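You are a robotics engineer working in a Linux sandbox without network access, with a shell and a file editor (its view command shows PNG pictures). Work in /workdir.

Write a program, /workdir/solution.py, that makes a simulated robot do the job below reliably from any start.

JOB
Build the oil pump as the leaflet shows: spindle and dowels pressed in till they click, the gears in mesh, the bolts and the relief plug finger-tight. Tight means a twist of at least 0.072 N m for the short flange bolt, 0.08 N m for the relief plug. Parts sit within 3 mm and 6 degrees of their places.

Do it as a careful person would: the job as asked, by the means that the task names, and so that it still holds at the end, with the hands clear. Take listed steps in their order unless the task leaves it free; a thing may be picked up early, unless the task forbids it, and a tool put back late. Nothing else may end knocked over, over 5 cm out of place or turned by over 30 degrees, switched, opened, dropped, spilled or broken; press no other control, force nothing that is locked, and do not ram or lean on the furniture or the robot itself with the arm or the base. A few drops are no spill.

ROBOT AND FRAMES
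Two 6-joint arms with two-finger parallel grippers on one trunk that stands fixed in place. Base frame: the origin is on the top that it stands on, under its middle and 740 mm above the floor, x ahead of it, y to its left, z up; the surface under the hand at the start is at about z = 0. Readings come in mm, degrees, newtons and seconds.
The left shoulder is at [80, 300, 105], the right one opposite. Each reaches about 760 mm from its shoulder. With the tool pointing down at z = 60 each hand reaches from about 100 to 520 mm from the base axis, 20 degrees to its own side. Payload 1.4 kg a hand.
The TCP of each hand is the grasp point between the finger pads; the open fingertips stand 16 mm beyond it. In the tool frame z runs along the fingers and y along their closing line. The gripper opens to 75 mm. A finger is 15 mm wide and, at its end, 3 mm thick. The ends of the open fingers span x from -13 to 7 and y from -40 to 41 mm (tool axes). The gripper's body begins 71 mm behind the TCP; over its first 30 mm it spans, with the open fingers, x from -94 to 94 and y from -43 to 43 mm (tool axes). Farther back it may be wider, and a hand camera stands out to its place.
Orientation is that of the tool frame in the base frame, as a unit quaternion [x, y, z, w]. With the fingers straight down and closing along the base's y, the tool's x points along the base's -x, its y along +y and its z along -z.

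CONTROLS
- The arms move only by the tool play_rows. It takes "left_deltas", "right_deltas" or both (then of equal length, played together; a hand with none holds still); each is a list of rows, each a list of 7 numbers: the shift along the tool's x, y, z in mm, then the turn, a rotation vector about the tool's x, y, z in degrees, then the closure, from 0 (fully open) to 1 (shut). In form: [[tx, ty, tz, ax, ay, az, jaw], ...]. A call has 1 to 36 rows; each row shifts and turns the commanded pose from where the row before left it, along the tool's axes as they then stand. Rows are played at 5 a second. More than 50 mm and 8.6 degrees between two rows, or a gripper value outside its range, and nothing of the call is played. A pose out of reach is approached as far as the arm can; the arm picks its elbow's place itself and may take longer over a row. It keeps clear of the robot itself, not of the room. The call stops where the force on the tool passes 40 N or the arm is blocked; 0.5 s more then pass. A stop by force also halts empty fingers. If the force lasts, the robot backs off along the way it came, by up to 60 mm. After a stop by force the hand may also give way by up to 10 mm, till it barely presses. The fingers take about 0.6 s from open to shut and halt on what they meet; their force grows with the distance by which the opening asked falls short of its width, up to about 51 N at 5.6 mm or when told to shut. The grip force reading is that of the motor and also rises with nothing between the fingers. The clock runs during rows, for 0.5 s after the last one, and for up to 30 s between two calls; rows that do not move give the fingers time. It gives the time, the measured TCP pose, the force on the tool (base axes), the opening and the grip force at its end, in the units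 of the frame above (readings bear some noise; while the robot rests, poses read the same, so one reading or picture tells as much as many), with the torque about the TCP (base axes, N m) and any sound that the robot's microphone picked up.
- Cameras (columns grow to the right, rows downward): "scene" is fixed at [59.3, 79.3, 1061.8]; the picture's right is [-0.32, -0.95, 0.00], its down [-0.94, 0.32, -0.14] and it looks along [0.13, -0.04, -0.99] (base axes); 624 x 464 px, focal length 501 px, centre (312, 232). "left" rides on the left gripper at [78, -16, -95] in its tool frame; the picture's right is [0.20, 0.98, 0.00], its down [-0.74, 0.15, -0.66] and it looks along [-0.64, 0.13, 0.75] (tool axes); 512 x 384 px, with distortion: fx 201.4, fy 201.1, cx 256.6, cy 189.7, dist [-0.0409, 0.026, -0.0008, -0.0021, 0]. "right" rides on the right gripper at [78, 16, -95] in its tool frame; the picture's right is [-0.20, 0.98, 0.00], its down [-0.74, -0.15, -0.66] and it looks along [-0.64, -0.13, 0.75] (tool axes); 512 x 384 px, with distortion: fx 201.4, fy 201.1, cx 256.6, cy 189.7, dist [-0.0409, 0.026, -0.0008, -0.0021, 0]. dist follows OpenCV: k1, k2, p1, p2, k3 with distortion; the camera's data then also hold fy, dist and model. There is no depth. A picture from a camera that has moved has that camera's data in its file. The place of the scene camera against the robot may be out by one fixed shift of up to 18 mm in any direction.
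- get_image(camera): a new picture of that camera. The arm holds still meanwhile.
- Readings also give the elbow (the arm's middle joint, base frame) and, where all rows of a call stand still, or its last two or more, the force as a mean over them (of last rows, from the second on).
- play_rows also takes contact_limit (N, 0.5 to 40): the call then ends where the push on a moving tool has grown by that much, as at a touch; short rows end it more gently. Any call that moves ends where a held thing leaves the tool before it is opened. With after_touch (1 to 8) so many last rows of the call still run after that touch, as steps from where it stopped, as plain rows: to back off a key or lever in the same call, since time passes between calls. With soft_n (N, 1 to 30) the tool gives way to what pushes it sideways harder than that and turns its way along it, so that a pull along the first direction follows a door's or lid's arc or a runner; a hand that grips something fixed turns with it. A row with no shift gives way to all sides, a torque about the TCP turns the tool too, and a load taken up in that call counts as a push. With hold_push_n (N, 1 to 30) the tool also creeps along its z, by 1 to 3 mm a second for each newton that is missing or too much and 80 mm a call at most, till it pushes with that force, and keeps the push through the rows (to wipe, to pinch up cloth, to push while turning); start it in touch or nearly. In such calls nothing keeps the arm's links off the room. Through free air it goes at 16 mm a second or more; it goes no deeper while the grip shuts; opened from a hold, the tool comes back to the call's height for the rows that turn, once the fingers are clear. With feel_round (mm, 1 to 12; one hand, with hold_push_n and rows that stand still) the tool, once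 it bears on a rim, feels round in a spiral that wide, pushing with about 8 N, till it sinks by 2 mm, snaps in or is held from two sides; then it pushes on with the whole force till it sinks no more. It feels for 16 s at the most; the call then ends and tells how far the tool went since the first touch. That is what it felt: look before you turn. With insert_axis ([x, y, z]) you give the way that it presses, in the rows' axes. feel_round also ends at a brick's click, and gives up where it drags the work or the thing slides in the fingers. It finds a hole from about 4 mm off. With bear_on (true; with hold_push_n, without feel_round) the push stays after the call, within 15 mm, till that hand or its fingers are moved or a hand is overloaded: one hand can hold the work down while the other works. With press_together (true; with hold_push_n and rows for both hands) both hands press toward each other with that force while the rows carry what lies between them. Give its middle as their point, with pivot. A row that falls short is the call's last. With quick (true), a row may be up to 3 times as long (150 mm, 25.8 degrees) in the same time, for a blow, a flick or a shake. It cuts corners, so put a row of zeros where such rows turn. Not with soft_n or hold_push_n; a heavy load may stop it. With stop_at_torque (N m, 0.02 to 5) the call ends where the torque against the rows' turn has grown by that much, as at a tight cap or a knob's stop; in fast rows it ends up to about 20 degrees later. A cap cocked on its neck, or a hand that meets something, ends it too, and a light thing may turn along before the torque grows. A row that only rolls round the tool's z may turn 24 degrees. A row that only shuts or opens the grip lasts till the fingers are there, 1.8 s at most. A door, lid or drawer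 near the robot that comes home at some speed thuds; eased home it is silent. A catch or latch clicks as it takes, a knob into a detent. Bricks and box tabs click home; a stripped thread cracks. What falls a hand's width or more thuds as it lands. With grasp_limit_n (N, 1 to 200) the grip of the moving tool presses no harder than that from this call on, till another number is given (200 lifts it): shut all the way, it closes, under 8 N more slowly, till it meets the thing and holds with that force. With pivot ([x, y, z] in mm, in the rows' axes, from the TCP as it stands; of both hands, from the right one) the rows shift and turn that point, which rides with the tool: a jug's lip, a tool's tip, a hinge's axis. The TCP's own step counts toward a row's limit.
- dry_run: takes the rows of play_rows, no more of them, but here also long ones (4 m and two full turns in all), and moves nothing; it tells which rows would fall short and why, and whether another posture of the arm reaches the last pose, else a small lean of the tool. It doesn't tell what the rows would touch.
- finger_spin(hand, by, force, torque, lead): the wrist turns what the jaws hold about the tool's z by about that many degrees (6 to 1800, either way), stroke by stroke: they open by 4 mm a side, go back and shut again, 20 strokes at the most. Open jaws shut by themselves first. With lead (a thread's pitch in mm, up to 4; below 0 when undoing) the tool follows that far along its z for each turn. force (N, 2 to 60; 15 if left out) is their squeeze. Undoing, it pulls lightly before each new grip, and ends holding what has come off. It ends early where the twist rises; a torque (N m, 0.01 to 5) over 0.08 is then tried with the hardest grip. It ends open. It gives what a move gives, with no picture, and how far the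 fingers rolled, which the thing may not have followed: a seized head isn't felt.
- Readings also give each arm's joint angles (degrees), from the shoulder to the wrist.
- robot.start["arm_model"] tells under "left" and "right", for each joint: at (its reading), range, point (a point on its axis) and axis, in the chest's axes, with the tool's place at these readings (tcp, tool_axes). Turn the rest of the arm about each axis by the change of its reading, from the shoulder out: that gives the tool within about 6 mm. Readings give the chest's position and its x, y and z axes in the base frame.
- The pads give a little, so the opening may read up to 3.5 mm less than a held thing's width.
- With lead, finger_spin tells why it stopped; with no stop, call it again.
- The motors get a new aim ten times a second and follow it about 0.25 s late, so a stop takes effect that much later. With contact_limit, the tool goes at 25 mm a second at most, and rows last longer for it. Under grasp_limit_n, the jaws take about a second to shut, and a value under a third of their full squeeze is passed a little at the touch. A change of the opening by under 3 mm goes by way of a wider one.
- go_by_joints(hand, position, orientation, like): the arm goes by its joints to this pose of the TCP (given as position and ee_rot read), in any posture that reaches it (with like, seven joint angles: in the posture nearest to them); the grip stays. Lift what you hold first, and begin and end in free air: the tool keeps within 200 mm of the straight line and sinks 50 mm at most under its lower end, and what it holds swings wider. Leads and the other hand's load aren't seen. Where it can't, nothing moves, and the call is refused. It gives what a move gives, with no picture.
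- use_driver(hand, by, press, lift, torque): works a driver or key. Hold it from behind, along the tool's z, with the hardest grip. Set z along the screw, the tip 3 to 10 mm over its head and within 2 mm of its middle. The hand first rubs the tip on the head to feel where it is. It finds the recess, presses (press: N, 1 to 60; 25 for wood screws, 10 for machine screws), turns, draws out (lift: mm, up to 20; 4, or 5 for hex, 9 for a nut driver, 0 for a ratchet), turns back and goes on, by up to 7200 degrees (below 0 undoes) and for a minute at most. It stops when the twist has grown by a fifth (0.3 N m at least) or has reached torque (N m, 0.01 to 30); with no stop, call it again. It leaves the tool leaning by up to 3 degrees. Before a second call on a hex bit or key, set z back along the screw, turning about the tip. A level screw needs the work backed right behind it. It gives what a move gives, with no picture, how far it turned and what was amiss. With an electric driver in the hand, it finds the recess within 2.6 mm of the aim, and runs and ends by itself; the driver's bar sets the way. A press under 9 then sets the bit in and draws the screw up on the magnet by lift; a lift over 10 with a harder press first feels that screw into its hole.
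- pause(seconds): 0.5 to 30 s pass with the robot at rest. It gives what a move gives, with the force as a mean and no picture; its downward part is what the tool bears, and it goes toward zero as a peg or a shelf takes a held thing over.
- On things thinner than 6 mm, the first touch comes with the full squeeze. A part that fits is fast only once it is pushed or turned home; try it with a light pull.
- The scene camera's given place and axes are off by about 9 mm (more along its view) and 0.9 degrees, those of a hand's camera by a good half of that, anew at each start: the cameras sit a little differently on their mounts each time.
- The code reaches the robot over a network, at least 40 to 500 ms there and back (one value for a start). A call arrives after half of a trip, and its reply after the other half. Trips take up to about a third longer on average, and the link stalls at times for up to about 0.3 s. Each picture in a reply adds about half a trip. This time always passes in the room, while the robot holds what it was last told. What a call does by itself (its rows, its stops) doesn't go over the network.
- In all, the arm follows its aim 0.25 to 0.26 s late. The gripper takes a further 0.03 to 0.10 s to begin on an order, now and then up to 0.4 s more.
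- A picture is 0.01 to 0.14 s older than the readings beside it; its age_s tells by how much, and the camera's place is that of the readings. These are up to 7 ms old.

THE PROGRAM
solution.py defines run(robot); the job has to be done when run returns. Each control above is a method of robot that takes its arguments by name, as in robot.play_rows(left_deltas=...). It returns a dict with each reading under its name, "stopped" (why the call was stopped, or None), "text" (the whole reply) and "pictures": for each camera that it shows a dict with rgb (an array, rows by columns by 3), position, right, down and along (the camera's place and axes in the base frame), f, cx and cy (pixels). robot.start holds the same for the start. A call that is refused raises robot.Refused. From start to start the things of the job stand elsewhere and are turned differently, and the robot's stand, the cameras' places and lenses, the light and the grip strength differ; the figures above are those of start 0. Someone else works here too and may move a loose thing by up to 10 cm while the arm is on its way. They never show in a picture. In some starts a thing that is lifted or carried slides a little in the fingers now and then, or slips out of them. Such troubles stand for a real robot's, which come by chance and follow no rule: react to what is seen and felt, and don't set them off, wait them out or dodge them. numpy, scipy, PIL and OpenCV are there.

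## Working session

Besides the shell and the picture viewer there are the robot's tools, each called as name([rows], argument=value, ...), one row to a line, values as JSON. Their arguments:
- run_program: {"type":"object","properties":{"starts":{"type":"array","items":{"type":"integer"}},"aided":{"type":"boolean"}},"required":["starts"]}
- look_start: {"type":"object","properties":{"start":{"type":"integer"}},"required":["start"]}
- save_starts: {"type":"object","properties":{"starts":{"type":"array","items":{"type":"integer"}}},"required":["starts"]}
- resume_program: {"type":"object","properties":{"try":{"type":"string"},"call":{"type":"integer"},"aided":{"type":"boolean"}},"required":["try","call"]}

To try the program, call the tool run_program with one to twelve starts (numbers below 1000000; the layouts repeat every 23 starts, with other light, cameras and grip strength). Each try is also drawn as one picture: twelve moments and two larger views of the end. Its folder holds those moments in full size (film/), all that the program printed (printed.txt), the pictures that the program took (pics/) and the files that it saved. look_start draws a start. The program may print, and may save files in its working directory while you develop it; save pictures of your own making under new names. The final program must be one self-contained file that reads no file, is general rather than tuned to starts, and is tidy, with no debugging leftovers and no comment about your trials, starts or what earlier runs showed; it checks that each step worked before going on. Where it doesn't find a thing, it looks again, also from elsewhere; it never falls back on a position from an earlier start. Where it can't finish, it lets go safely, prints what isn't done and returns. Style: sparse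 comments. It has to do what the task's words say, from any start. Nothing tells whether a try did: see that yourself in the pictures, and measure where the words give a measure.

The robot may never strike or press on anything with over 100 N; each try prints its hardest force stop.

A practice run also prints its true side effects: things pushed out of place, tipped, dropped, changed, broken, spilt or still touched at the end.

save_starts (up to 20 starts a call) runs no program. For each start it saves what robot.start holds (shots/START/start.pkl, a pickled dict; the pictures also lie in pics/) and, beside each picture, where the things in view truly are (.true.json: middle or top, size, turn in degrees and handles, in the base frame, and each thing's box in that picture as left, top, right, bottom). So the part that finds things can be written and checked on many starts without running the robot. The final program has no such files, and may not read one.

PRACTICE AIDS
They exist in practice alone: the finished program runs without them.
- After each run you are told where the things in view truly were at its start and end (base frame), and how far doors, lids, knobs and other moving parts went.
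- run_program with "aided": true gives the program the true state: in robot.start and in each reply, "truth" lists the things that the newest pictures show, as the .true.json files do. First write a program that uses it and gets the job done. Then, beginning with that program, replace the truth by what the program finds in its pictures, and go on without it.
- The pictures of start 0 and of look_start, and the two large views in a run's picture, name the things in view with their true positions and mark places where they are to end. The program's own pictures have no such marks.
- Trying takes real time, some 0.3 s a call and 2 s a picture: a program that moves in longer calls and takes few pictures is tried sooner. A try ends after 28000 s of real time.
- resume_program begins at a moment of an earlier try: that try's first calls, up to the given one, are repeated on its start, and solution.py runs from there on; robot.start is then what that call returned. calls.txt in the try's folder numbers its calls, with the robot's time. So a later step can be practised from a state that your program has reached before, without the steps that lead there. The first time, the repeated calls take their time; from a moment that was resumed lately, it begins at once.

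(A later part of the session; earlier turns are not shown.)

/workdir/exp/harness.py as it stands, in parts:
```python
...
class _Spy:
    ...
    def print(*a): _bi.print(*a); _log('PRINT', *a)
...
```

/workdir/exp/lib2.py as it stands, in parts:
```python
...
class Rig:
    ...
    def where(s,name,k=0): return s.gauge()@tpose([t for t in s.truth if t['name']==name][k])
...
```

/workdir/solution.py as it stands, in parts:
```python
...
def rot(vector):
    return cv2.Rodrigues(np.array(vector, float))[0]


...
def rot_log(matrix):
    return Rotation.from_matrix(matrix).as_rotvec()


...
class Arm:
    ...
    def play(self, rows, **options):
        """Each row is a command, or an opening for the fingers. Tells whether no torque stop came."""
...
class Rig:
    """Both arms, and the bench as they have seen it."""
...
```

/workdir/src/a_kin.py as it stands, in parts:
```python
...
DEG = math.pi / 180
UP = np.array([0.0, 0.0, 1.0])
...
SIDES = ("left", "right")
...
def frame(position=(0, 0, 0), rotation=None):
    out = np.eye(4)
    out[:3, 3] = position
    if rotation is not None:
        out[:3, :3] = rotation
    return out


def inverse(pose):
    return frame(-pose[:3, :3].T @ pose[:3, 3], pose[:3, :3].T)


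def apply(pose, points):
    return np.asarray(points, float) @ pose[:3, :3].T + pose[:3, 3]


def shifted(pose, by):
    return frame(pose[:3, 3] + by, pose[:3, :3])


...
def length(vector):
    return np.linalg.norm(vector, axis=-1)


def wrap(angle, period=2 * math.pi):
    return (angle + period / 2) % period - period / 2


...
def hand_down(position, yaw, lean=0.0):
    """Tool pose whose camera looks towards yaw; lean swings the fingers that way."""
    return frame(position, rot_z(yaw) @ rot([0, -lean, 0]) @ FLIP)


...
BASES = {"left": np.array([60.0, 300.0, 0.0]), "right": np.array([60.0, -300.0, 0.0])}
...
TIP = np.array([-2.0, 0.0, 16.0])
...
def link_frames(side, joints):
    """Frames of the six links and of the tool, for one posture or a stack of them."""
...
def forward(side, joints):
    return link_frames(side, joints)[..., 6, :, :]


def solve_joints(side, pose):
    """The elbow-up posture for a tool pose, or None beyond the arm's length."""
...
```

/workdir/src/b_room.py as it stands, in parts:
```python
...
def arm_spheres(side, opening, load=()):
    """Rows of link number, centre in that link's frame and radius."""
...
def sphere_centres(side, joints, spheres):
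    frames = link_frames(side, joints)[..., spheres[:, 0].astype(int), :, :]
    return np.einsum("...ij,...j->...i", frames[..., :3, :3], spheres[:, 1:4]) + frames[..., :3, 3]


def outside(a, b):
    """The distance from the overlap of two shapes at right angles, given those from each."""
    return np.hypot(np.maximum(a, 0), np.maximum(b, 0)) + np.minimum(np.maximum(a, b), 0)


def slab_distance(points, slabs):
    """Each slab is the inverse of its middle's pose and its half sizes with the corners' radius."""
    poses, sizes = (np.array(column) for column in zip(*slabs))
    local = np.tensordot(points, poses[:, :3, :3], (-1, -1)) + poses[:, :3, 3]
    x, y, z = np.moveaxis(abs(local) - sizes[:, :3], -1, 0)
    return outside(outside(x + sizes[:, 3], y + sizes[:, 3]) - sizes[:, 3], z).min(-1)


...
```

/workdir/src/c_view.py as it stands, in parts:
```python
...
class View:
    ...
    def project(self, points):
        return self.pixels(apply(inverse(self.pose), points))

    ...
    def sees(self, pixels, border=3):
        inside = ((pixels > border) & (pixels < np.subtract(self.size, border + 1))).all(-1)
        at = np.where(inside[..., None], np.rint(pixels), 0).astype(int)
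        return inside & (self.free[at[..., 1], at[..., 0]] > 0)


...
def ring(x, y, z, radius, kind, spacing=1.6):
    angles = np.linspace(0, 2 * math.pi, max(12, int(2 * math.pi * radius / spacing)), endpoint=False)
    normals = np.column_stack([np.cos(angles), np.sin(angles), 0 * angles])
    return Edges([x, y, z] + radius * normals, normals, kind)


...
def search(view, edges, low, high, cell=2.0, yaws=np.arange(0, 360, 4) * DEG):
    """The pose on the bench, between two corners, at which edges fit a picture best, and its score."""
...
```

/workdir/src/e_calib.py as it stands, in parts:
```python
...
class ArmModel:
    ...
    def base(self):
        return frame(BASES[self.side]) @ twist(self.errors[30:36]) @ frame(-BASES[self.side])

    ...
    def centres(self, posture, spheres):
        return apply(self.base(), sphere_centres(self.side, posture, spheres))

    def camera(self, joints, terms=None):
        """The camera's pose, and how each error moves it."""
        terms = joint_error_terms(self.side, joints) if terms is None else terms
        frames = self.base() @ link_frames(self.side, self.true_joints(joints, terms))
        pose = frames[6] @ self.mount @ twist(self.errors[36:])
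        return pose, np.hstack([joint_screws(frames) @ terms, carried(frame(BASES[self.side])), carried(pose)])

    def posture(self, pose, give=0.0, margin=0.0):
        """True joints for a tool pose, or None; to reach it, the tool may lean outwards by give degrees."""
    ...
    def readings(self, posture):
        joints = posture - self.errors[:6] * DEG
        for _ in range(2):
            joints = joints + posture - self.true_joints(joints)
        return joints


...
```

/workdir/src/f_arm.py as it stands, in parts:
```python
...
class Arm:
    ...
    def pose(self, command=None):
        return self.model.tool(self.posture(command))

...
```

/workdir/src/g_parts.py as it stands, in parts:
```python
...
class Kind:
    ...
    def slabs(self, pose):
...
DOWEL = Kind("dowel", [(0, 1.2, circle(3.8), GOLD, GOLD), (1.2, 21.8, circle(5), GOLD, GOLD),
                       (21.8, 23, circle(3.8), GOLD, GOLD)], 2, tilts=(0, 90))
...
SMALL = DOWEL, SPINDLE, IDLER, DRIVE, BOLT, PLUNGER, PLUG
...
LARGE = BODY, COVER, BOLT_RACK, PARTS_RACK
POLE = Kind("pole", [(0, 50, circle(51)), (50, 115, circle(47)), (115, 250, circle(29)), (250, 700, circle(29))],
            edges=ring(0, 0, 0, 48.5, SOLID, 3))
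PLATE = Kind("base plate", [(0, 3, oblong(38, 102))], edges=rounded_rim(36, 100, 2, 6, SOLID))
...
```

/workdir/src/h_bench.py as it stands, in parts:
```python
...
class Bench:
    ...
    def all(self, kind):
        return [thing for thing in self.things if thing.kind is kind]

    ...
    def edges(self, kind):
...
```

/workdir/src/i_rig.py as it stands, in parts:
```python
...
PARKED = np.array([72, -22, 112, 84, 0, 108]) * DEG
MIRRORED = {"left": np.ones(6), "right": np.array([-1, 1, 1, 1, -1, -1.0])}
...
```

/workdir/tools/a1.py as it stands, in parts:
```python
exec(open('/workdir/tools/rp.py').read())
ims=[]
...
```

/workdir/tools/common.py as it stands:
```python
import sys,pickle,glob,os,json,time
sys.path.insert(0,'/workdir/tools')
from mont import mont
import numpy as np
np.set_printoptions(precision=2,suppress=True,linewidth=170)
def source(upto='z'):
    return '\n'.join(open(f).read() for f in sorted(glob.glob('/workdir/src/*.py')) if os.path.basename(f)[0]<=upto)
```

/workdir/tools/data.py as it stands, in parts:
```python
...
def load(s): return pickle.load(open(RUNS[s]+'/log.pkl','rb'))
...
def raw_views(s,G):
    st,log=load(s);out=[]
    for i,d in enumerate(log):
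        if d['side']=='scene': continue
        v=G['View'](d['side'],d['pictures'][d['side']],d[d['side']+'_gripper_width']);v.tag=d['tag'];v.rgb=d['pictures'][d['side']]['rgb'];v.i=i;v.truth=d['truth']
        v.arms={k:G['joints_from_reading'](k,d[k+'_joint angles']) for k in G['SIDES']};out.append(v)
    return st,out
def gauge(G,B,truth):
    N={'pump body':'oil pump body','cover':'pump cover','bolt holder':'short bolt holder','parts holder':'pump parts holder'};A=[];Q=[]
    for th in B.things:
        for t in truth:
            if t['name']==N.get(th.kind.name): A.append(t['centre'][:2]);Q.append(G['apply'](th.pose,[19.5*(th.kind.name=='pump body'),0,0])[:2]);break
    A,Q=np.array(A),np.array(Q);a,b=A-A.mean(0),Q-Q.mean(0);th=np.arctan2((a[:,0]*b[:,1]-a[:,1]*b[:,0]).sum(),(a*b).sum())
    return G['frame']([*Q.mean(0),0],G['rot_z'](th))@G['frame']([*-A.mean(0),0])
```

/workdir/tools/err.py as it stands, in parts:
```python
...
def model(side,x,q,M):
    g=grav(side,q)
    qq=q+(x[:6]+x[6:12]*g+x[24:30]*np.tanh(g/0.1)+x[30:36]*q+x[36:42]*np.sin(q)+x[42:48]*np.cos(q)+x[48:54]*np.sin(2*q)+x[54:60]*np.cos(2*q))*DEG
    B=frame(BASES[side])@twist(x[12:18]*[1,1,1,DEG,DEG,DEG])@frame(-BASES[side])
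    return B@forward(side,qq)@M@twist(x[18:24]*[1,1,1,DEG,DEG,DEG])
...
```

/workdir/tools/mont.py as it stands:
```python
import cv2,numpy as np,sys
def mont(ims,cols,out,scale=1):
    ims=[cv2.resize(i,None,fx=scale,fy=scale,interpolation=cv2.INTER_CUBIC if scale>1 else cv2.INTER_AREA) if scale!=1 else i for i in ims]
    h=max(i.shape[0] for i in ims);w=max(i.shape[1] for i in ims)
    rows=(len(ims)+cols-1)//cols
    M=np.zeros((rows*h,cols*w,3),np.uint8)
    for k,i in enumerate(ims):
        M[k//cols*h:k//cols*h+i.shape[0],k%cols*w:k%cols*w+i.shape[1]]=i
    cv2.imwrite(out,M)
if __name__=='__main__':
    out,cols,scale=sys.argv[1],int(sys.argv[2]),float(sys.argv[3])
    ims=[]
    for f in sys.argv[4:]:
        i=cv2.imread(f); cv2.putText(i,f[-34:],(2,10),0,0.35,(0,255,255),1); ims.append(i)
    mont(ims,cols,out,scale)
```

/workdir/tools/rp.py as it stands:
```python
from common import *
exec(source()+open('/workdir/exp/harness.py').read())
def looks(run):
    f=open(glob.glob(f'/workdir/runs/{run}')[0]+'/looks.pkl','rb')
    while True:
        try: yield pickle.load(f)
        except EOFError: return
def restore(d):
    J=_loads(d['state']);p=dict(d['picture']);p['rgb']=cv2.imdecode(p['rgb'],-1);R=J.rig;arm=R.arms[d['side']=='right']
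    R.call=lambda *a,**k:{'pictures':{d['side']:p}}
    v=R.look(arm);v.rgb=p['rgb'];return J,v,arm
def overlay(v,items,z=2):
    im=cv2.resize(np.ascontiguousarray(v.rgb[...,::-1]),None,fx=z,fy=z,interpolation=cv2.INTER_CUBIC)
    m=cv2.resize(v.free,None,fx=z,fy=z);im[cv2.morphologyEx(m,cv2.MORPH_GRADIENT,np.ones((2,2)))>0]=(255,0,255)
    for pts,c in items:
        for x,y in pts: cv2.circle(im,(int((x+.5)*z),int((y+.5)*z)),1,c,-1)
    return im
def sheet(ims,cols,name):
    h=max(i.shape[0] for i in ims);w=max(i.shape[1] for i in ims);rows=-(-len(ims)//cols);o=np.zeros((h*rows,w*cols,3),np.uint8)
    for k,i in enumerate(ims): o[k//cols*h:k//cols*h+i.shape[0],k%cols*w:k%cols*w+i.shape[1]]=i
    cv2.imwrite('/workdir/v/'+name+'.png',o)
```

```bash
cd /workdir/tools; cat > a3.py <<'E'
from common import *
exec(source())
OK,BD,BAD=pickle.load(open('/tmp/keep.pkl','rb'))
Q=np.vstack([OK,BD]);bd=np.arange(len(Q))>=len(OK)
for op in (30,75):
    sp=arm_spheres('left',op);sp=sp[sp[:,0]>=3];C=sphere_centres('left',Q,sp);F=link_frames('left',Q)
    grp=np.select([sp[:,0]==3,sp[:,1]>80,sp[:,1]>20,sp[:,4]<10,sp[:,4]>30,sp[:,4]>21],[0,1,2,3,4,5],6)
    links=[0,0,0,1,1,1,1]
    x0=np.r_[np.array([[0,0,-75,55],[10,15,-5,58],[10,-15,-5,58],[0,0,30,40],[0,0,75,38],[0,0,120,38],[0,0,170,38]]).ravel(),np.zeros(7),[0,0,45,115]]
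    def gap(x):
        T=x[:28].reshape(-1,4);c=np.einsum('nkij,kj->nki',F[:,links,:3,:3],T[:,:3])+F[:,links,:3,3];r=sp[:,4]+x[28:35][grp]
        g=(length(C[:,:,None]-c[:,None])-r[:,None]-T[:,3]).min((1,2))
        p=(outside(length(C[...,:2]-x[35:37])-x[37],C[...,2]-x[38])-r).min(1)
        return g,p
    def res(x):
        g=np.minimum(*gap(x));return np.r_[np.where(bd,g,np.minimum(g,0)),(x-x0)*0.15]
    x=optimize.least_squares(res,x0,loss='soft_l1',f_scale=2,max_nfev=40).x
    g,p=gap(x);print(op);print(x[:28].reshape(-1,4),x[28:])
    print('self BD',np.percentile(g[bd&(g<p)],[0,5,25,50,75,95,100]),'OK',np.percentile(g[~bd],[0,.5,1,2]))
    print('pole BD',np.percentile(p[bd&(p<g)],[0,5,25,50,75,95,100]),'OK',np.percentile(p[~bd],[0,.5,1,2]))
E
time python a3.py
```

```text
Traceback (most recent call last):
  File "/workdir/tools/a3.py", line 17, in <module>
    x=optimize.least_squares(res,x0,loss='soft_l1',f_scale=2,max_nfev=40).x
      ~~~~~~~~~~~~~~~~~~~~~~^^^^^^^^^^^^^^^^^^^^^^^^^^^^^^^^^^^^^^^^^^^^^
  File "/workdir/tools/a3.py", line 16, in res
    g=np.minimum(*gap(x));return np.r_[np.where(bd,g,np.minimum(g,0)),(x-x0)*0.15]
                  ~~~^^^
  File "/workdir/tools/a3.py", line 11, in gap
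    T=x[:28].reshape(-1,4);c=np.einsum('nkij,kj->nki',F[:,links,:3,:3],T[:,:3])+F[:,links,:3,3];r=sp[:,4]+x[28:35][grp]
                             ~~~~~~~~~~~~~~~~~~~~~~~~~~~~~~~~~~~~~~~~~~~~~~~~~~^~~~~~~~~~~~~~~~
ValueError: operands could not be broadcast together with shapes (2308,7,3) (7,2308,3) 

real	0m1.330s
user	0m0.937s
sys	0m0.212s
```

```bash
cd /workdir/tools; sed -i 's/F\[:,links,:3,:3\]/F[:,links][...,:3,:3]/; s/F\[:,links,:3,3\]/F[:,links][...,:3,3]/' a3.py; time python a3.py
```

```text
30
[[ -2.08  -1.57 -75.85  52.76]
 [  5.15  -1.27 -15.05  48.16]
 [ 98.95  -9.91  11.66 -20.98]
 [  1.87   5.82  19.72  33.18]
 [-11.98   3.06  64.49  34.5 ]
 [ -1.34  55.39 149.59  34.66]
 [ -0.    -0.   170.    38.  ]] [15.28  8.34  9.78 21.15 -0.03 21.61 20.13 -4.34 -0.98 39.88 82.67]
self BD [-12.03  -7.8   -1.88   0.96   5.84  19.27  28.57] OK [-13.45  -6.43  -4.    -0.39]
pole BD [-13.4   -6.89  -2.82   1.22   7.32  28.01  41.6 ] OK [-20.38  -4.23  -0.81   3.64]
75
[[  0.     0.   -75.    55.  ]
 [ 17.81  -0.37  -0.73  64.38]
 [ 99.33  -5.04 -31.43  20.4 ]
 [  1.06   7.15  27.86  59.75]
 [ -9.31   3.79  66.54  60.45]
 [  3.93  -1.08 115.61  43.97]
 [  0.     0.   170.    38.  ]] [-11.9  -20.03 -12.15 -12.82  -8.16  -7.62 -31.3    2.92  -0.66  58.07 107.84]
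self BD [-12.13  -4.75  -1.22   0.41   2.98  14.17  25.98] OK [-22.92  -5.43  -3.92  -1.25]
pole BD [-13.7  -10.96  -4.58   0.17  10.56  37.34  54.19] OK [-9.64 -0.59  1.21  4.47]
real	2m22.273s
user	1m42.999s
sys	0m20.492s
```

```bash
cd /workdir/tools; cat > a4.py <<'E'
from common import *
import re
exec(source())
D=[x for f in glob.glob('/workdir/runs/022_*/probe.pkl') for x in pickle.load(open(f,'rb'))]
rows=[]
for side,P,r in D:
    p=P[-1];t=apply(p,TIP)-BASES[side];rad=length(t[:2]);s=MIRRORED[side][0]
    if rad<125:
        lean=math.asin(-p[2,0]);yaw=math.atan2(-p[0,1],p[1,1]);m=re.search(r'\(row (\d+): ([^;]*); short by ([\d.]+) mm',r)
        rows.append((round(rad),round(s*math.atan2(t[1],t[0])/DEG),round(s*wrap(yaw-math.atan2(t[1],t[0]))/DEG),round(lean/DEG),'OK' if not m else 'r%s/%s'%(m[1],m[3][:-2])+('+' if 'another' in r else ''),(solve_joints(side,p)*MIRRORED[side]/DEG).round().astype(int).tolist()))
for r in sorted(rows):
    if r[4]=='OK' or '+' in r[4]: print(*r)
print(len(rows))
E
python a4.py; cd ..; python3 - <<'E'
import pickle
st,log=pickle.load(open('/workdir/runs/020_start38/log.pkl','rb'))
print({tuple(t['centre']) for d in log for t in d['truth'] if t['name']=='dowel'})
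E
```

```text
94 -12 33 0 OK [-2, -30, 150, 59, 0, 23]
101 -66 43 0 r15/67+ [-54, -29, 150, 59, 0, 30]
111 9 35 0 OK [18, -25, 148, 57, 0, 26]
116 -6 69 -30 OK [30, 4, 139, 63, -16, 29]
118 33 19 -15 OK [41, -4, 138, 61, -3, 11]
119 -31 56 0 r15/14+ [-18, -25, 148, 57, 0, 43]
119 45 32 -15 OK [58, -5, 138, 60, -5, 18]
122 -9 -81 -30 OK [-51, 1, 142, 61, 19, -35]
122 -5 7 -15 OK [-2, -2, 136, 61, -1, 4]
122 28 63 -30 OK [60, 6, 136, 64, -15, 27]
123 18 49 0 OK [30, -23, 147, 56, 0, 37]
123 57 -101 -44 r15/91+ [-2, 10, 145, 60, 28, -33]
123 57 -100 -44 r15/91+ [-1, 10, 145, 60, 28, -33]
124 -33 39 15 OK [-35, -38, 153, 54, 10, 40]
124 33 58 0 OK [46, -24, 147, 57, 0, 44]
256
{(138.0, 296.0, 12.0), (143.0, 239.0, 12.0)}
```

```bash
cd /workdir/tools; cat > a5.py <<'E'
from common import *
exec(source())
B=pickle.load(open('/tmp/B2_38.pkl','rb'))
for th in B.things+B.fixtures: th.kind=[k for k in LARGE+SMALL+(POLE,PLATE) if k.name==th.kind.name][0]
print([(t.kind.name,t.pose[:2,3].round()) for t in B.things+B.fixtures],B.models['left'].errors[30:36])
th=min(B.all(DOWEL),key=lambda t:abs(t.pose[1,3]-296));m=B.models['left'];sp=arm_spheres('left',30)
for lean in (0,-10,-20,-30,-44):
    o=[]
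    for yaw in range(-90,91,15):
        q=m.posture(hand_down(th.pose[:3,3]+15*UP,yaw*DEG,lean*DEG)@frame(-TIP),3,3)
        if q is None: o.append('  --- ');continue
        c=m.centres(q,sp);h=sp[:,0]==6;t=sp[:,0]<=1
        g=(length(c[h][:,None]-c[t])-sp[h,4][:,None]-sp[t,4]).min();s=(slab_distance(c[h],B.slabs(th))-sp[h,4]).min()
        o.append('%3d/%2d'%(g,s))
    print(lean,*o)
E
python a5.py
```

```text
[('pump body', array([334., 204.])), ('cover', array([151., 103.])), ('bolt holder', array([252., -87.])), ('parts holder', array([256., 384.])), ('idler gear', array([201., 212.])), ('drive gear', array([393., 297.])), ('bolt', array([306.,  83.])), ('bolt', array([253., 132.])), ('bolt', array([428.,  72.])), ('spindle', array([375., 385.])), ('relief plug', array([ 246., -202.])), ('bolt', array([ 397., -170.])), ('plunger', array([207., 520.])), ('dowel', array([124., 299.])), ('dowel', array([129., 242.])), ('pole', array([-15.,   2.])), ('base plate', array([ 45., 302.])), ('base plate', array([  48., -298.]))] [ 7.31  1.22 -2.3  -0.01 -0.01  0.  ]
0 -41/25 -35/24 -30/25 -23/26 -30/27 -35/30 -27/32 -12/31 -19/28 -26/26 -32/25 -37/24 -45/25
-10 -33/25 -27/25 -19/21 -25/21 -40/25 -46/28 -33/32 -18/32  -7/29 -15/26 -23/25 -30/25 -37/25
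-20 -25/20 -16/18 -21/14 -34/15 -46/21 -46/27 -33/32 -20/33  -7/30  -7/27 -12/26 -21/26 -29/25
-30 -15/12 -19/10 -27/ 7 -34/10 -37/18 -33/19 -26/25 -17/27  -7/27  -7/25  -9/25 -10/26 -20/24
-44 -22/ 1 -23/-2 -23/-5 -21/ 0 -17/-2 -13/-2  -9/ 3  -4/ 4  -2/ 4  -6/ 3  -8/ 3  -9/ 8 -11/14
```

```bash
cd /workdir/tools; cat > a6.py <<'E'
from data import *
exec(source())
for s in range(23,46):
    B=pickle.load(open(f'/tmp/B2_{s}.pkl','rb'));st,log=load(s);G=inverse(gauge(globals(),B,st['truth']+[t for d in log for t in d['truth']]))
    print(s,'arms',*[(apply(G,BASES[k]+B.models[k].errors[30:33])-BASES[k])[:2].round() for k in SIDES],'fix',*[(apply(G,f.pose[:3,3])-n)[:2].round() for f,n in zip(B.fixtures,[0*UP,*BASES.values()])],st['chest position'],np.round(st['pictures']['scene']['position']))
E
python a6.py
```

```text
23 arms [-18.  -5.] [5. 0.] fix [-2. -0.] [1. 0.] [1. 0.] [0.2, -0.0, 105.2] [  61. -214. 1026.]
24 arms [-4. -3.] [17.  0.] fix [-1. -1.] [-1.  1.] [-1. -2.] [0.1, 0.0, 104.9] [ -28.  -79. 1097.]
25 arms [ 6. -0.] [-0.  2.] fix [-2.  1.] [ 2. -2.] [1. 1.] [0.0, -0.1, 105.0] [-206.  980.  395.]
26 arms [ 4. -1.] [-15.  -0.] fix [-1. -1.] [-0. -1.] [ 1. -1.] [-0.1, 0.1, 104.9] [-315.  935. 1084.]
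27 arms [10. -4.] [-5. -2.] fix [ 0. -0.] [ 1. -0.] [ 2. -0.] [-0.0, 0.1, 105.0] [-165.  708. 1039.]
28 arms [-15.  -2.] [-3.  3.] fix [-1.  0.] [1. 0.] [1. 0.] [0.0, -0.1, 105.1] [ -40.  115. 1026.]
29 arms [ 8. -1.] [ 5. -2.] fix [-1.  1.] [-0.  1.] [ 1. -1.] [-0.1, -0.0, 105.1] [   1.  -55. 1068.]
30 arms [-2.  0.] [10. -2.] fix [-1. -1.] [-1. -1.] [ 1. -1.] [0.0, -0.0, 105.1] [ -49.   -4. 1059.]
31 arms [-6.  3.] [-0.  2.] fix [-1. -0.] [-1.  0.] [-1.  0.] [0.0, -0.1, 105.1] [-40.  79. 960.]
32 arms [17.  1.] [20.  2.] fix [-1. -1.] [-0. -1.] [-0. -1.] [-0.0, -0.1, 105.1] [-58. 210. 960.]
33 arms [-3.  2.] [-9. -2.] fix [-1.  0.] [ 1. -0.] [-1. -0.] [-0.0, 0.3, 104.9] [-116. -417.  790.]
34 arms [-19.   4.] [4. 1.] fix [-3. -1.] [-0.  0.] [-0.  0.] [0.2, 0.0, 104.9] [-100.  -96. 1321.]
35 arms [13.  2.] [12.  2.] fix [-2. -0.] [ 1. -0.] [-0. -0.] [-0.0, 0.0, 105.0] [ 141. -188. 1006.]
36 arms [4. 2.] [12.  0.] fix [-2.  1.] [-0.  1.] [1. 1.] [-0.0, -0.0, 105.1] [ -73.  -49. 1007.]
37 arms [1. 7.] [-25.  -0.] fix [-2.  1.] [-1.  1.] [2. 1.] [0.1, -0.1, 105.0] [ -514. -1033.  1168.]
38 arms [22. -1.] [ 4. -4.] fix [-2.  0.] [-0. -0.] [-1. -0.] [-0.0, 0.0, 105.0] [-232. -313.  799.]
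39 arms [9. 2.] [ 2. -2.] fix [-2. -0.] [ 0. -0.] [ 0. -0.] [0.1, 0.0, 104.9] [ -74.  335. 1395.]
40 arms [ 5. -0.] [-4.  1.] fix [-2.  1.] [2. 1.] [-1.  1.] [-0.0, 0.0, 105.1] [-19. 126. 953.]
41 arms [9. 0.] [ 2. -3.] fix [-2. -1.] [-1. -1.] [ 0. -1.] [-0.1, 0.0, 104.9] [-333. -649. 1000.]
42 arms [10.  1.] [-6. -4.] fix [-3.  1.] [1. 1.] [ 1. -1.] [0.1, 0.1, 104.9] [-176.  481.  710.]
43 arms [ 0. -9.] [-16.  -6.] fix [-0.  0.] [-0. -0.] [ 2. -0.] [0.0, -0.0, 105.0] [  62.  -72. 1068.]
44 arms [10. -5.] [-1.  3.] fix [-3. -0.] [ 2. -1.] [ 0. -1.] [0.0, 0.0, 104.9] [  2. 157. 977.]
45 arms [-1. -1.] [11. -1.] fix [-2.  1.] [1. 1.] [-1. -1.] [-0.1, -0.0, 105.2] [ -65.   94. 1029.]
```

```bash
cd /workdir/tools; cat > a7.py <<'E'
from data import *
exec(open('/workdir/tools/rp.py').read())
ims=[]
for s,k in((38,'left'),(37,'right'),(34,'left')):
    B=pickle.load(open(f'/tmp/B2_{s}.pkl','rb'));st,vs=raw_views(s,globals());c=[]
    for v in vs:
        v.pose=B.models[v.camera].camera(v.joints)[0];P=B.fixtures[1+SIDES.index(k)].pose;p=v.project(P[:3,3]+30*UP)
        if v.sees(p,60) and p[1]<220: c.append((length(v.pose[:3,3]-P[:3,3]),v.i,v,p))
    c.sort()
    for _,_,v,p in (c[0],c[2]):
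        m=B.models[k];r=ring(0,0,0,36,0,5).points
        im=overlay(v,[(v.project(apply(P,PLATE.edges.points)),(0,255,0)),(v.project(apply(m.base(),BASES[k]+r+20*UP)),(0,0,255)),(v.project(apply(P,r+20*UP)),(0,255,255))],2)
        x=int(np.clip(2*p[0]-320,0,384));ims.append(im[:420,x:x+640])
sheet(ims,2,'a')
X=np.array([pickle.load(open(f'/tmp/B2_{s}.pkl','rb')).models[k].errors for s in range(23,46) for k in SIDES])
d=X[::2]-X[1::2];print(np.corrcoef(d[:,[30,31,32,33,34,0,1,2,3,4,5]].T)[:3])
E
python a7.py
```

```text
Traceback (most recent call last):
  File "/workdir/tools/a7.py", line 10, in <module>
    for _,_,v,p in (c[0],c[2]):
                    ~^^^
IndexError: list index out of range
```

View /workdir/v/a.png

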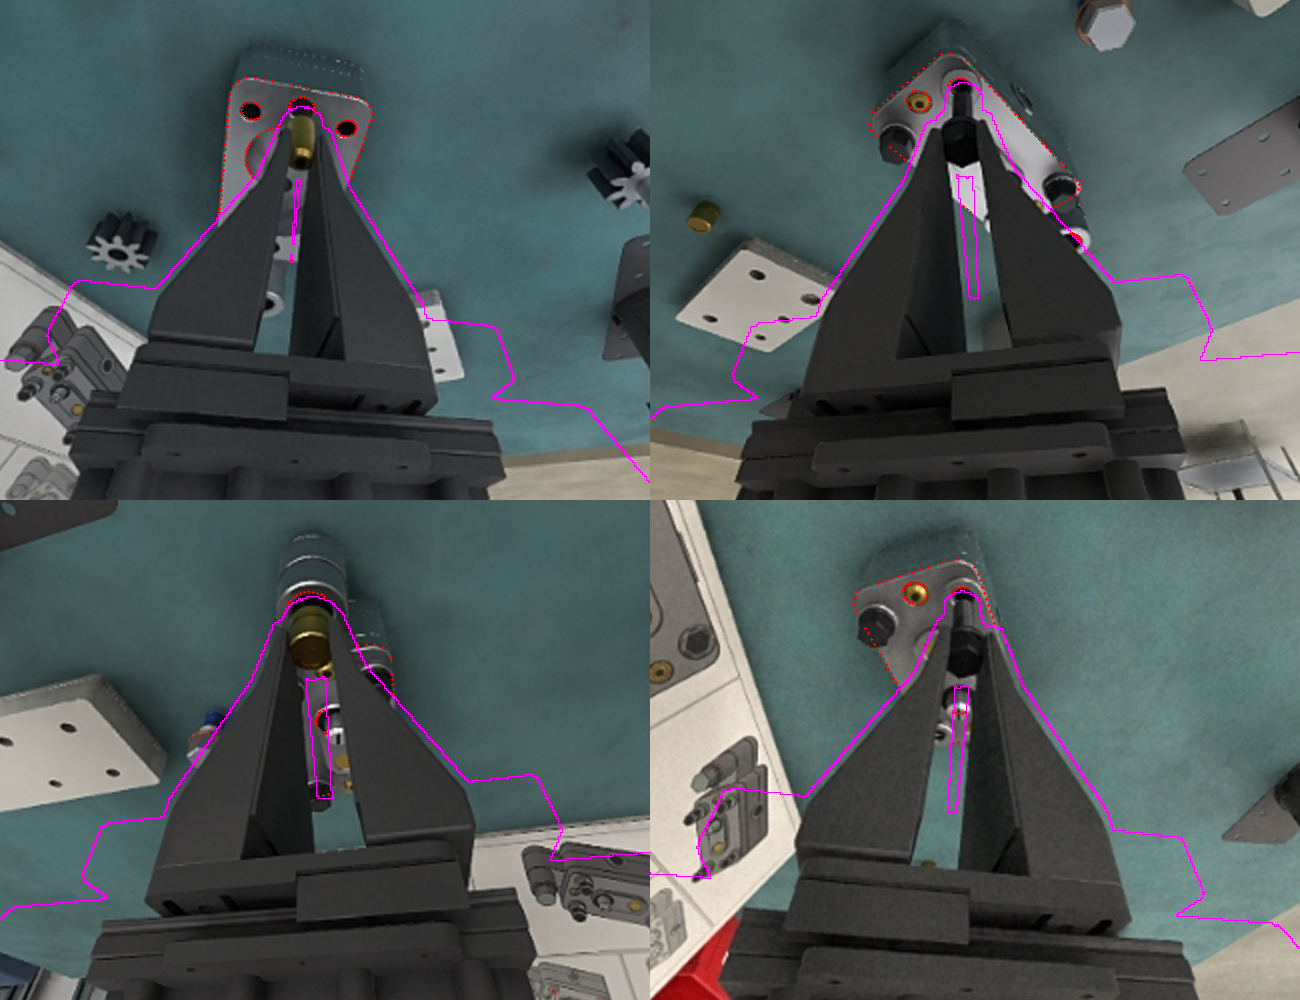

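```bash
cd /workdir/tools; sed -i 's/(c\[0\],c\[2\])/c[:2]/; s/v.sees(p,60) and p\[1\]<220/v.sees(p,40) and p[1]<190/' a7.py; python a7.py
```

```text
[[ 1.    0.35 -0.36 -0.13 -0.12  0.21  0.15  0.45  0.95 -0.38  0.23]
 [ 0.35  1.    0.26  0.08  0.18  0.37 -0.23  0.6   0.19 -0.61  0.59]
 [-0.36  0.26  1.    0.32  0.47 -0.   -0.3   0.4  -0.59 -0.14 -0.11]]
```

View /workdir/v/a.png

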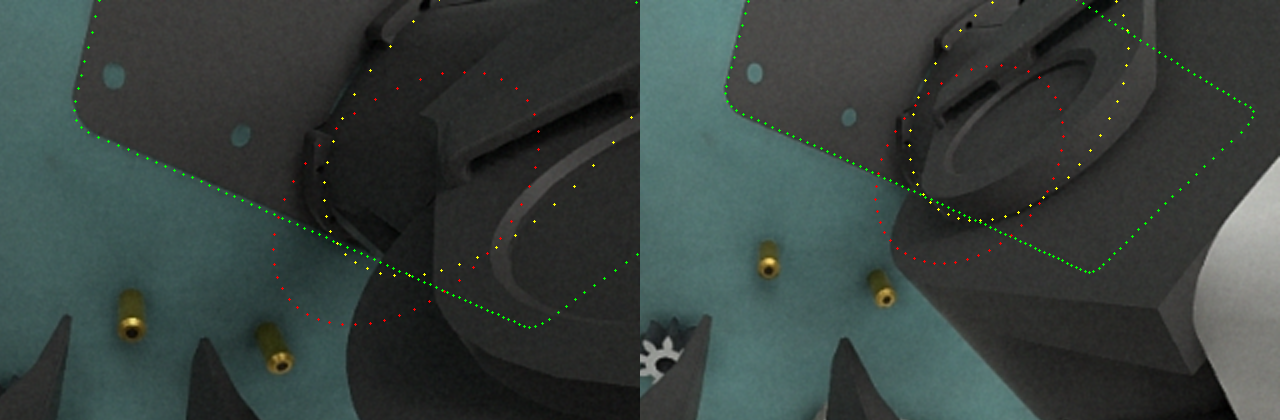

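```bash
cd /workdir/tools; cat > a5.py <<'E'
exec(open('/workdir/tools/rp.py').read())
d=[d for d in looks('021_start6') if d['n']==37][0];J,v,arm=restore(d)
q=arm.model.readings(arm.model.posture(hand_down([59.7,171.1,56.7],175*DEG+math.pi*0,0)@frame(-TIP)) if 0 else arm.model.posture(shifted(arm.pose(),-20.3*UP)))
print(q/DEG,apply(forward('left',q),TIP))
for op in(30,75):
    sp=arm_spheres('left',op);c=sphere_centres('left',q,sp);h=sp[:,0]>=3;t=sp[:,0]<=1
    g=(length(c[h][:,None]-c[t])-sp[h,4][:,None]-sp[t,4]).min(1);p=slab_distance(c[h],POLE.slabs(frame()))-sp[h,4];print(op,g.min(),sp[h][g.argmin()],p.min(),sp[h][p.argmin()])
B=pickle.load(open('/tmp/B2_38.pkl','rb'))
for th in B.things+B.fixtures: th.kind=[k for k in LARGE+SMALL+(POLE,PLATE) if k.name==th.kind.name][0]
th=min(B.all(DOWEL),key=lambda t:abs(t.pose[1,3]-296));m=B.models['right'];sp=arm_spheres('right',30);B.things=[t for t in B.things if t.kind is not DOWEL]
so=arm_spheres('left',75);co=B.models['left'].centres(PARKED,so)
for lean in (30,37,44,50):
    o=[]
    for yaw in range(60,181,15):
        q=m.posture(hand_down(th.pose[:3,3]+15*UP,yaw*DEG,lean*DEG)@frame(-TIP),3,3)
        if q is None: o.append('  --- ');continue
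        c=m.centres(q,sp);h=sp[:,0]>=1
        g=(length(c[h][:,None]-co)-sp[h,4][:,None]-so[:,4]).min();s=(slab_distance(c[h],B.slabs(th))-sp[h,4]).min()
        o.append('%3d/%2d'%(g,s))
    print(lean,*o)
E
python a5.py
```

```text
[-105.73  -33.25  138.87   72.22   -4.45  -80.38] [ 50.85 167.41  58.54]
30 23.57568913946146 [  6. -28. -35. -52.  20.] 48.59480473779129 [  3. -62.   0.  68.  38.]
75 2.5792065692533868 [  6.  -28.  -57.5 -52.   20. ] 46.21519679416568 [  6.  -55.   69.5 -66.   20. ]
30   ---  -49/21 -48/24   ---    ---    ---    ---    ---    --- 
37 -49/ 7 -49/17 -42/24 -31/25 -19/27   ---    ---    ---    --- 
44 -52/ 1 -44/15 -32/ 6 -20/ 8  -8/18  -3/ 1   ---    ---    --- 
50 -50/-1 -37/15 -24/-7 -11/-4  -6/14  -3/-4   ---    ---    --- 
```

```bash
cd /workdir; cat > exp/e15.py <<'E'
import pickle,re
def run(robot):
    rig=Rig(robot);arm=rig.arms[0];f=open('out.txt','w')
    def probe(yaw,lean,z,roll=0):
        P=lambda r,z:hand_down(BASES['left']+[r,0,z],yaw*DEG,lean*DEG)@frame(rotation=rot([roll*DEG,0,0]))@frame(-TIP)
        poses=[arm.command,P(220,z),P(20,z)]
        rows=[[*map(float,np.r_[(d:=inverse(a)@b)[:3,3],rot_log(d[:3,:3])/DEG]),1-arm.opening/75] for a,b in zip(poses,poses[1:])]
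        r=robot.dry_run(left_deltas=rows)['text'];m=re.search(r'\(row (\d+): ([^;]*); short by ([\d.]+) mm',r)
        return '  20 ' if not m else ' --- ' if m[1]=='1' else '%4d%s'%(20+float(m[3]),' ' if 'body' in m[2] else 'j')
    for op,z,roll in((75,15,0),(20,15,0),(20,76,0),(20,15,20),(20,15,-20)):
        if op!=arm.opening: arm.play([op])
        print('opening',op,'z',z,'roll',roll,file=f)
        for lean in(0,-15,-30,-44,-55)+((20,44) if op==20 and z==15 else ()):
            print('%4d:'%lean,*[probe(y,lean,z,roll) for y in(-110,-90,-60,-45,-30,-15,0,15,22,30,45,60,90,110)],file=f,flush=True)
E
(cat src/*.py exp/e15.py) > solution.py
```

```text
(no output)
```

run_program(starts=[15], aided=true)

```text
start 15: the program ran to its end; ended at 134 s after 435 calls; force stops 0; side effects: none; picture: runs/023_start15/film.png
truly, at the start (base frame, mm): oil pump body middle [368.0, 199.0, 25.0], turned -2.0 degrees; idler gear middle [216.0, 208.0, 10.0], turned 29.0 degrees; drive gear middle [408.0, 291.0, 28.0], turned -157.0 degrees; pump cover middle [165.0, 101.0, 8.0], turned -30.0 degrees; relief plunger middle [222.0, 516.0, 9.0], turned -130.0 degrees; idler spindle middle [391.0, 380.0, 20.0], turned 147.0 degrees; dowel middle [143.0, 239.0, 12.0], turned -179.0 degrees; short flange bolt middle [409.0, -173.0, 18.0], turned -54.0 degrees; short flange bolt middle [320.0, 79.0, 18.0], turned 167.0 degrees; short flange bolt middle [441.0, 67.0, 18.0], turned -134.0 degrees; short flange bolt middle [267.0, 128.0, 18.0], turned 100.0 degrees; relief plug middle [257.0, -205.0, 18.0], turned -18.0 degrees; pump parts holder middle [270.0, 380.0, 7.0], turned -90.0 degrees; short bolt holder middle [265.0, -90.0, 11.0],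 turned -90.0 degrees; leaflet middle [612.0, 89.0, 133.0], turned -101.0 degrees; red bench bin middle [690.0, 630.0, 38.0], turned -88.0 degrees
truly, at the end (base frame, mm): oil pump body middle [368.0, 199.0, 25.0], turned -2.0 degrees; idler gear middle [216.0, 208.0, 10.0], turned 29.0 degrees; drive gear middle [408.0, 291.0, 28.0], turned -157.0 degrees; pump cover middle [165.0, 101.0, 8.0], turned -30.0 degrees; relief plunger middle [222.0, 516.0, 9.0], turned -130.0 degrees; idler spindle middle [391.0, 380.0, 20.0], turned 147.0 degrees; dowel middle [143.0, 239.0, 12.0], turned -179.0 degrees; short flange bolt middle [409.0, -173.0, 18.0], turned -54.0 degrees; short flange bolt middle [320.0, 79.0, 18.0], turned 167.0 degrees; short flange bolt middle [441.0, 67.0, 18.0], turned -134.0 degrees; short flange bolt middle [267.0, 128.0, 18.0], turned 100.0 degrees; relief plug middle [257.0, -205.0, 18.0], turned -18.0 degrees; pump parts holder middle [270.0, 380.0, 7.0], turned -90.0 degrees; short bolt holder middle [265.0, -90.0, 11.0], turned -90.0 degrees; leaflet middle [612.0, 89.0, 133.0], turned -101.0 degrees; red bench bin middle [690.0, 630.0, 38.0], turned -88.0 degrees
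```

```bash
cd /workdir; echo "yaw   -110   -90   -60   -45   -30   -15    0    15    22    30    45    60    90   110"; cat runs/023*/out.txt
```

```text
yaw   -110   -90   -60   -45   -30   -15    0    15    22    30    45    60    90   110
opening 75 z 15 roll 0
   0:  142   131   123   115   156   164   162   130   110    91   104   120   133   141 
 -15:  139   126   102   120   131   133   127   104    89    76    76   100   129   139 
 -30:  144   116   101   103    99    99    94    82    76    67    65    78   118   141 
 -44:  142   110    89    81    75   ---   ---   ---   ---    54    61    73   107   139 
 -55:  138   110    75   ---   ---   ---   ---   ---   ---   ---   ---    72   107   136 
opening 20 z 15 roll 0
   0:  117   104   103   115   156   164   162   130   110    89    97   104   112   115 
 -15:  114    98    98   120   131   133   127   104    89    76    75    85   107   117 
 -30:  122    88   101   103    99    99    94    82    76    67    54    64    94   118 
 -44:  121    94    89    81    75   ---   ---   ---   ---    54    50    54    79   114 
 -55:  119    97    75   ---   ---   ---   ---   ---   ---   ---   ---    52    82   118 
  20:  171j  105   119   120   184   209   210   171   147   122   123   124   108   146j
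  44:  ---   ---   122   173   195   207   206   198   194   181   139   126   ---   --- 
opening 20 z 76 roll 0
   0:   99    87    89    89   104   116   112    82    84    86    89    90    88    97 
 -15:   99    82    81    79    92    97    91    77    78    80    81    83    83    99 
 -30:   99    85    75    79   ---   ---   ---   ---   ---   ---    76    78    81    97 
 -44:  103    85   ---   ---   ---   ---   ---   ---   ---   ---   ---   ---    82   103 
 -55:  118    88   ---   ---   ---   ---   ---   ---   ---   ---   ---   ---    79   111 
opening 20 z 15 roll 20
   0:   84    75    80    81    80   141   161   169   162   150   122   124   145   152 
 -15:   80    73    68    66    95   115   131   137   136   128   112   101   135   151 
 -30:   86    66    62    71    79    85    96   103   103   102    94    91   123   147 
 -44:   85    58   ---   ---   ---   ---   ---    77    80    81    81    79   117   146 
 -55:   84    62   ---   ---   ---   ---   ---   ---   ---   ---    67    75   120   152 
  20:   83    76    88    95   102   173   204   211   203   186   145   144   145   210j
  44:  ---   ---   121j  114   169   195   206   207   203   196   186   154   196j  --- 
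opening 20 z 15 roll -20
   0:  155   137   146   178   184   174   131    75    76    78    79    79    76    83 
 -15:  149   126   148   162   157   137    93    54    57    58    62    68    73    83 
 -30:  155   121   145   139   123   104    73    45    46    48    50    52    65    83 
 -44:  151   133   126   106    91    72   ---   ---   ---   ---   ---   ---    55    82 
 -55:  157   139   106    89   ---   ---   ---   ---   ---   ---   ---   ---    54    82 
  20:  210j  142   141   188   214   211   165   104   103   101    98    91    76    81 
  44:  ---   196j  175   197   207   206   198   176   153   124   105   121j  ---   --- 
```

```bash
cd /workdir/tools; cat > a3.py <<'E'
from common import *
import re
exec(source())
S=[]
for l in open(glob.glob('/workdir/runs/023*/out.txt')[0]):
    w=l.split()
    if w[0]=='opening': op,z,roll=map(int,w[1::2]);continue
    for y,r in zip((-110,-90,-60,-45,-30,-15,0,15,22,30,45,60,90,110),w[1:]):
        if r.isdigit(): S.append((solve_joints('left',hand_down(BASES['left']+[int(r)-1,0,z],y*DEG,int(w[0][:-1])*DEG)@frame(rotation=rot([roll*DEG,0,0]))@frame(-TIP)),op))
pickle.dump(S,open('/tmp/keep2.pkl','wb'))
Q=np.array([q for q,o in S]);half=np.array([o/2 for q,o in S]);F=link_frames('left',Q)
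# hand: x,y,z,r, moves-with-finger, mirrored
H=np.array([[86,-16,-103,19,0,0],[55,-16,-108,12,0,0],[-44,0,-125,36,0,0],[-44,0,-95,40,0,0],[-62,30,-82,25,0,1],[-20,30,-80,22,0,1],[-55,32,-66,20,1,1],[-28,20,-52,20,1,1],[-4,13,-54,14,1,1],[0,4,-16,5,1,1]],float)
T=np.array([[0,0,0,-75,45,0],[0,10,14,-5,42,1],[1,0,10,20,36,1],[1,0,0,70,36,0],[1,0,0,115,36,0]],float)
def build(x):
    h=x[:H[:,:4].size].reshape(-1,4);t=x[H[:,:4].size:].reshape(-1,4);hs=[];hr=[];ts=[];tr=[]
    for p,m in zip(h,H):
        for s in((1,-1) if m[5] else (1,)):
            c=np.column_stack([0*half+p[0],s*(p[1]+half*m[4]),0*half+p[2]]);hs.append(np.einsum('nij,nj->ni',F[:,6,:3,:3],c)+F[:,6,:3,3]);hr.append(p[3])
    for p,m in zip(t,T):
        for s in((1,-1) if m[5] else (0,)):
            k=int(m[0]);ts.append(F[:,k,:3,:3]@[p[0],s*p[1],p[2]]+F[:,k,:3,3]);tr.append(p[3])
    g=length(np.array(hs)[:,None]-np.array(ts))-np.add.outer(hr,tr)[...,None];return g
x0=np.r_[H[:,:4].ravel(),T[:,1:5].ravel()]
x=x0
for soft in(4,1.5,.3):
    f=lambda x:-soft*np.log(np.exp(-build(x).clip(-99,99)/soft).sum((0,1))+1e-300)
    x=optimize.least_squares(lambda x:np.r_[f(x),(x-x0)*0.2],x,loss='soft_l1',f_scale=3,max_nfev=40).x
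g=build(x);print(np.percentile(g.min((0,1)),[0,2,10,50,90,98,100]));print(x.reshape(-1,4).round())
print(np.bincount(g.min(1).argmin(0)),np.bincount(g.min(0).argmin(0)))
E
time python a3.py
```

```text
[-9.17 -6.11 -2.63  0.17  2.93  6.86 10.56]
[[  87.  -22. -103.   24.]
 [  46.   24. -130.    3.]
 [ -24.   -9. -130.   42.]
 [ -38.   -0.  -94.   46.]
 [ -42.   27.  -81.   25.]
 [  -5.   32.  -71.   20.]
 [ -47.   24.  -68.   12.]
 [ -23.   34.  -21.   -5.]
 [  -4.   15.  -71.   22.]
 [  -0.   -2.  -10.   21.]
 [  87.    0. -146.   57.]
 [  13.    0.  -17.   46.]
 [   9.    7.   28.   26.]
 [ -14.   -0.   49.   40.]
 [  -9.    0.  110.   30.]]
[133  10   3   9   7   7  34  26   6   4   7   8  16   8  43  18] [55 85 92 22 28 52  5]
real	0m13.797s
user	0m22.506s
sys	0m0.044s
```

```bash
cd /workdir/tools; cat > a3b.py <<'E'
from common import *
exec(source())
S=pickle.load(open('/tmp/keep2.pkl','rb'));Q=np.array([q for q,o in S]);F=link_frames('left',Q)
sp=arm_spheres('left',20);h=sp[:,0]==6;C=np.array([sphere_centres('left',q,arm_spheres('left',o))[h] for q,o in S]);sp=sp[h]
grp=np.select([sp[:,1]>80,sp[:,1]>20,sp[:,4]<10,sp[:,4]>30,sp[:,4]>21,sp[:,4]>15],[0,1,2,3,4,5],6)
T=np.array([[0,0,0,-75,42,0],[0,13,10,-10,42,1],[1,0,10,20,30,1],[1,0,0,60,32,0],[1,0,0,105,32,0]],float)
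def gap(x,C=C,F=F):
    ts=[];tr=[]
    for p,m in zip(x[:20].reshape(-1,4),T):
        for s in((1,-1) if m[5] else (0,)):
            k=int(m[0]);ts.append(F[:,k,:3,:3]@[p[0],s*p[1],p[2]]+F[:,k,:3,3]);tr.append(p[3])
    return length(C[:,:,None]-np.stack(ts,1)[:,None])-np.add.outer(sp[:,4]+x[20:][grp],tr)
x=x0=np.r_[T[:,1:5].ravel(),np.ones(7)*8];w=np.r_[[2,2,2,.5],np.ones(16)*.6,np.ones(7)*.3]
for soft in(4,1.5,.5):
    f=lambda x:-soft*np.log(np.exp(-gap(x).clip(-99,99)/soft).sum((1,2))+1e-300)
    x=optimize.least_squares(lambda x:np.r_[f(x),(x-x0)*w],x,loss='soft_l1',f_scale=3,max_nfev=25).x
print(np.percentile(gap(x).min((1,2)),[0,2,10,50,90,98,100]));print(x[:20].reshape(-1,4).round(),x[20:].round())
OK,BD,BAD=pickle.load(open('/tmp/keep.pkl','rb'))
for op in(30,75):
  for X in(OK,BD):
    g=gap(x,sphere_centres('left',X,arm_spheres('left',op))[:,h],link_frames('left',X)).min((1,2));print(op,np.percentile(g,[0,1,5,25,50,60,70,80]))
E
time python a3b.py
```

```text
[-10.28  -7.53  -4.17  -0.25   7.34  14.23  27.85]
[[ -0.   0. -75.  36.]
 [ 19.   2. -23.  45.]
 [ 21.   7.  29.  21.]
 [ -2.  -0.  61.  32.]
 [ -3.  -0. 108.  31.]] [  1.  15.   4.   8.   0. -18.   4.]
30 [ -8.08   3.16  15.08  42.79  70.37  88.67 114.1  157.13]
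30 [ -8.08  -4.58  -2.05   7.28  27.99  32.03  46.84 111.18]
75 [ -8.08   2.4    8.34  30.89  58.13  75.45 103.56 152.57]
75 [ -8.08  -4.58  -2.05   3.66  10.84  20.8   31.99 100.06]
real	0m9.440s
user	0m15.438s
sys	0m0.104s
```

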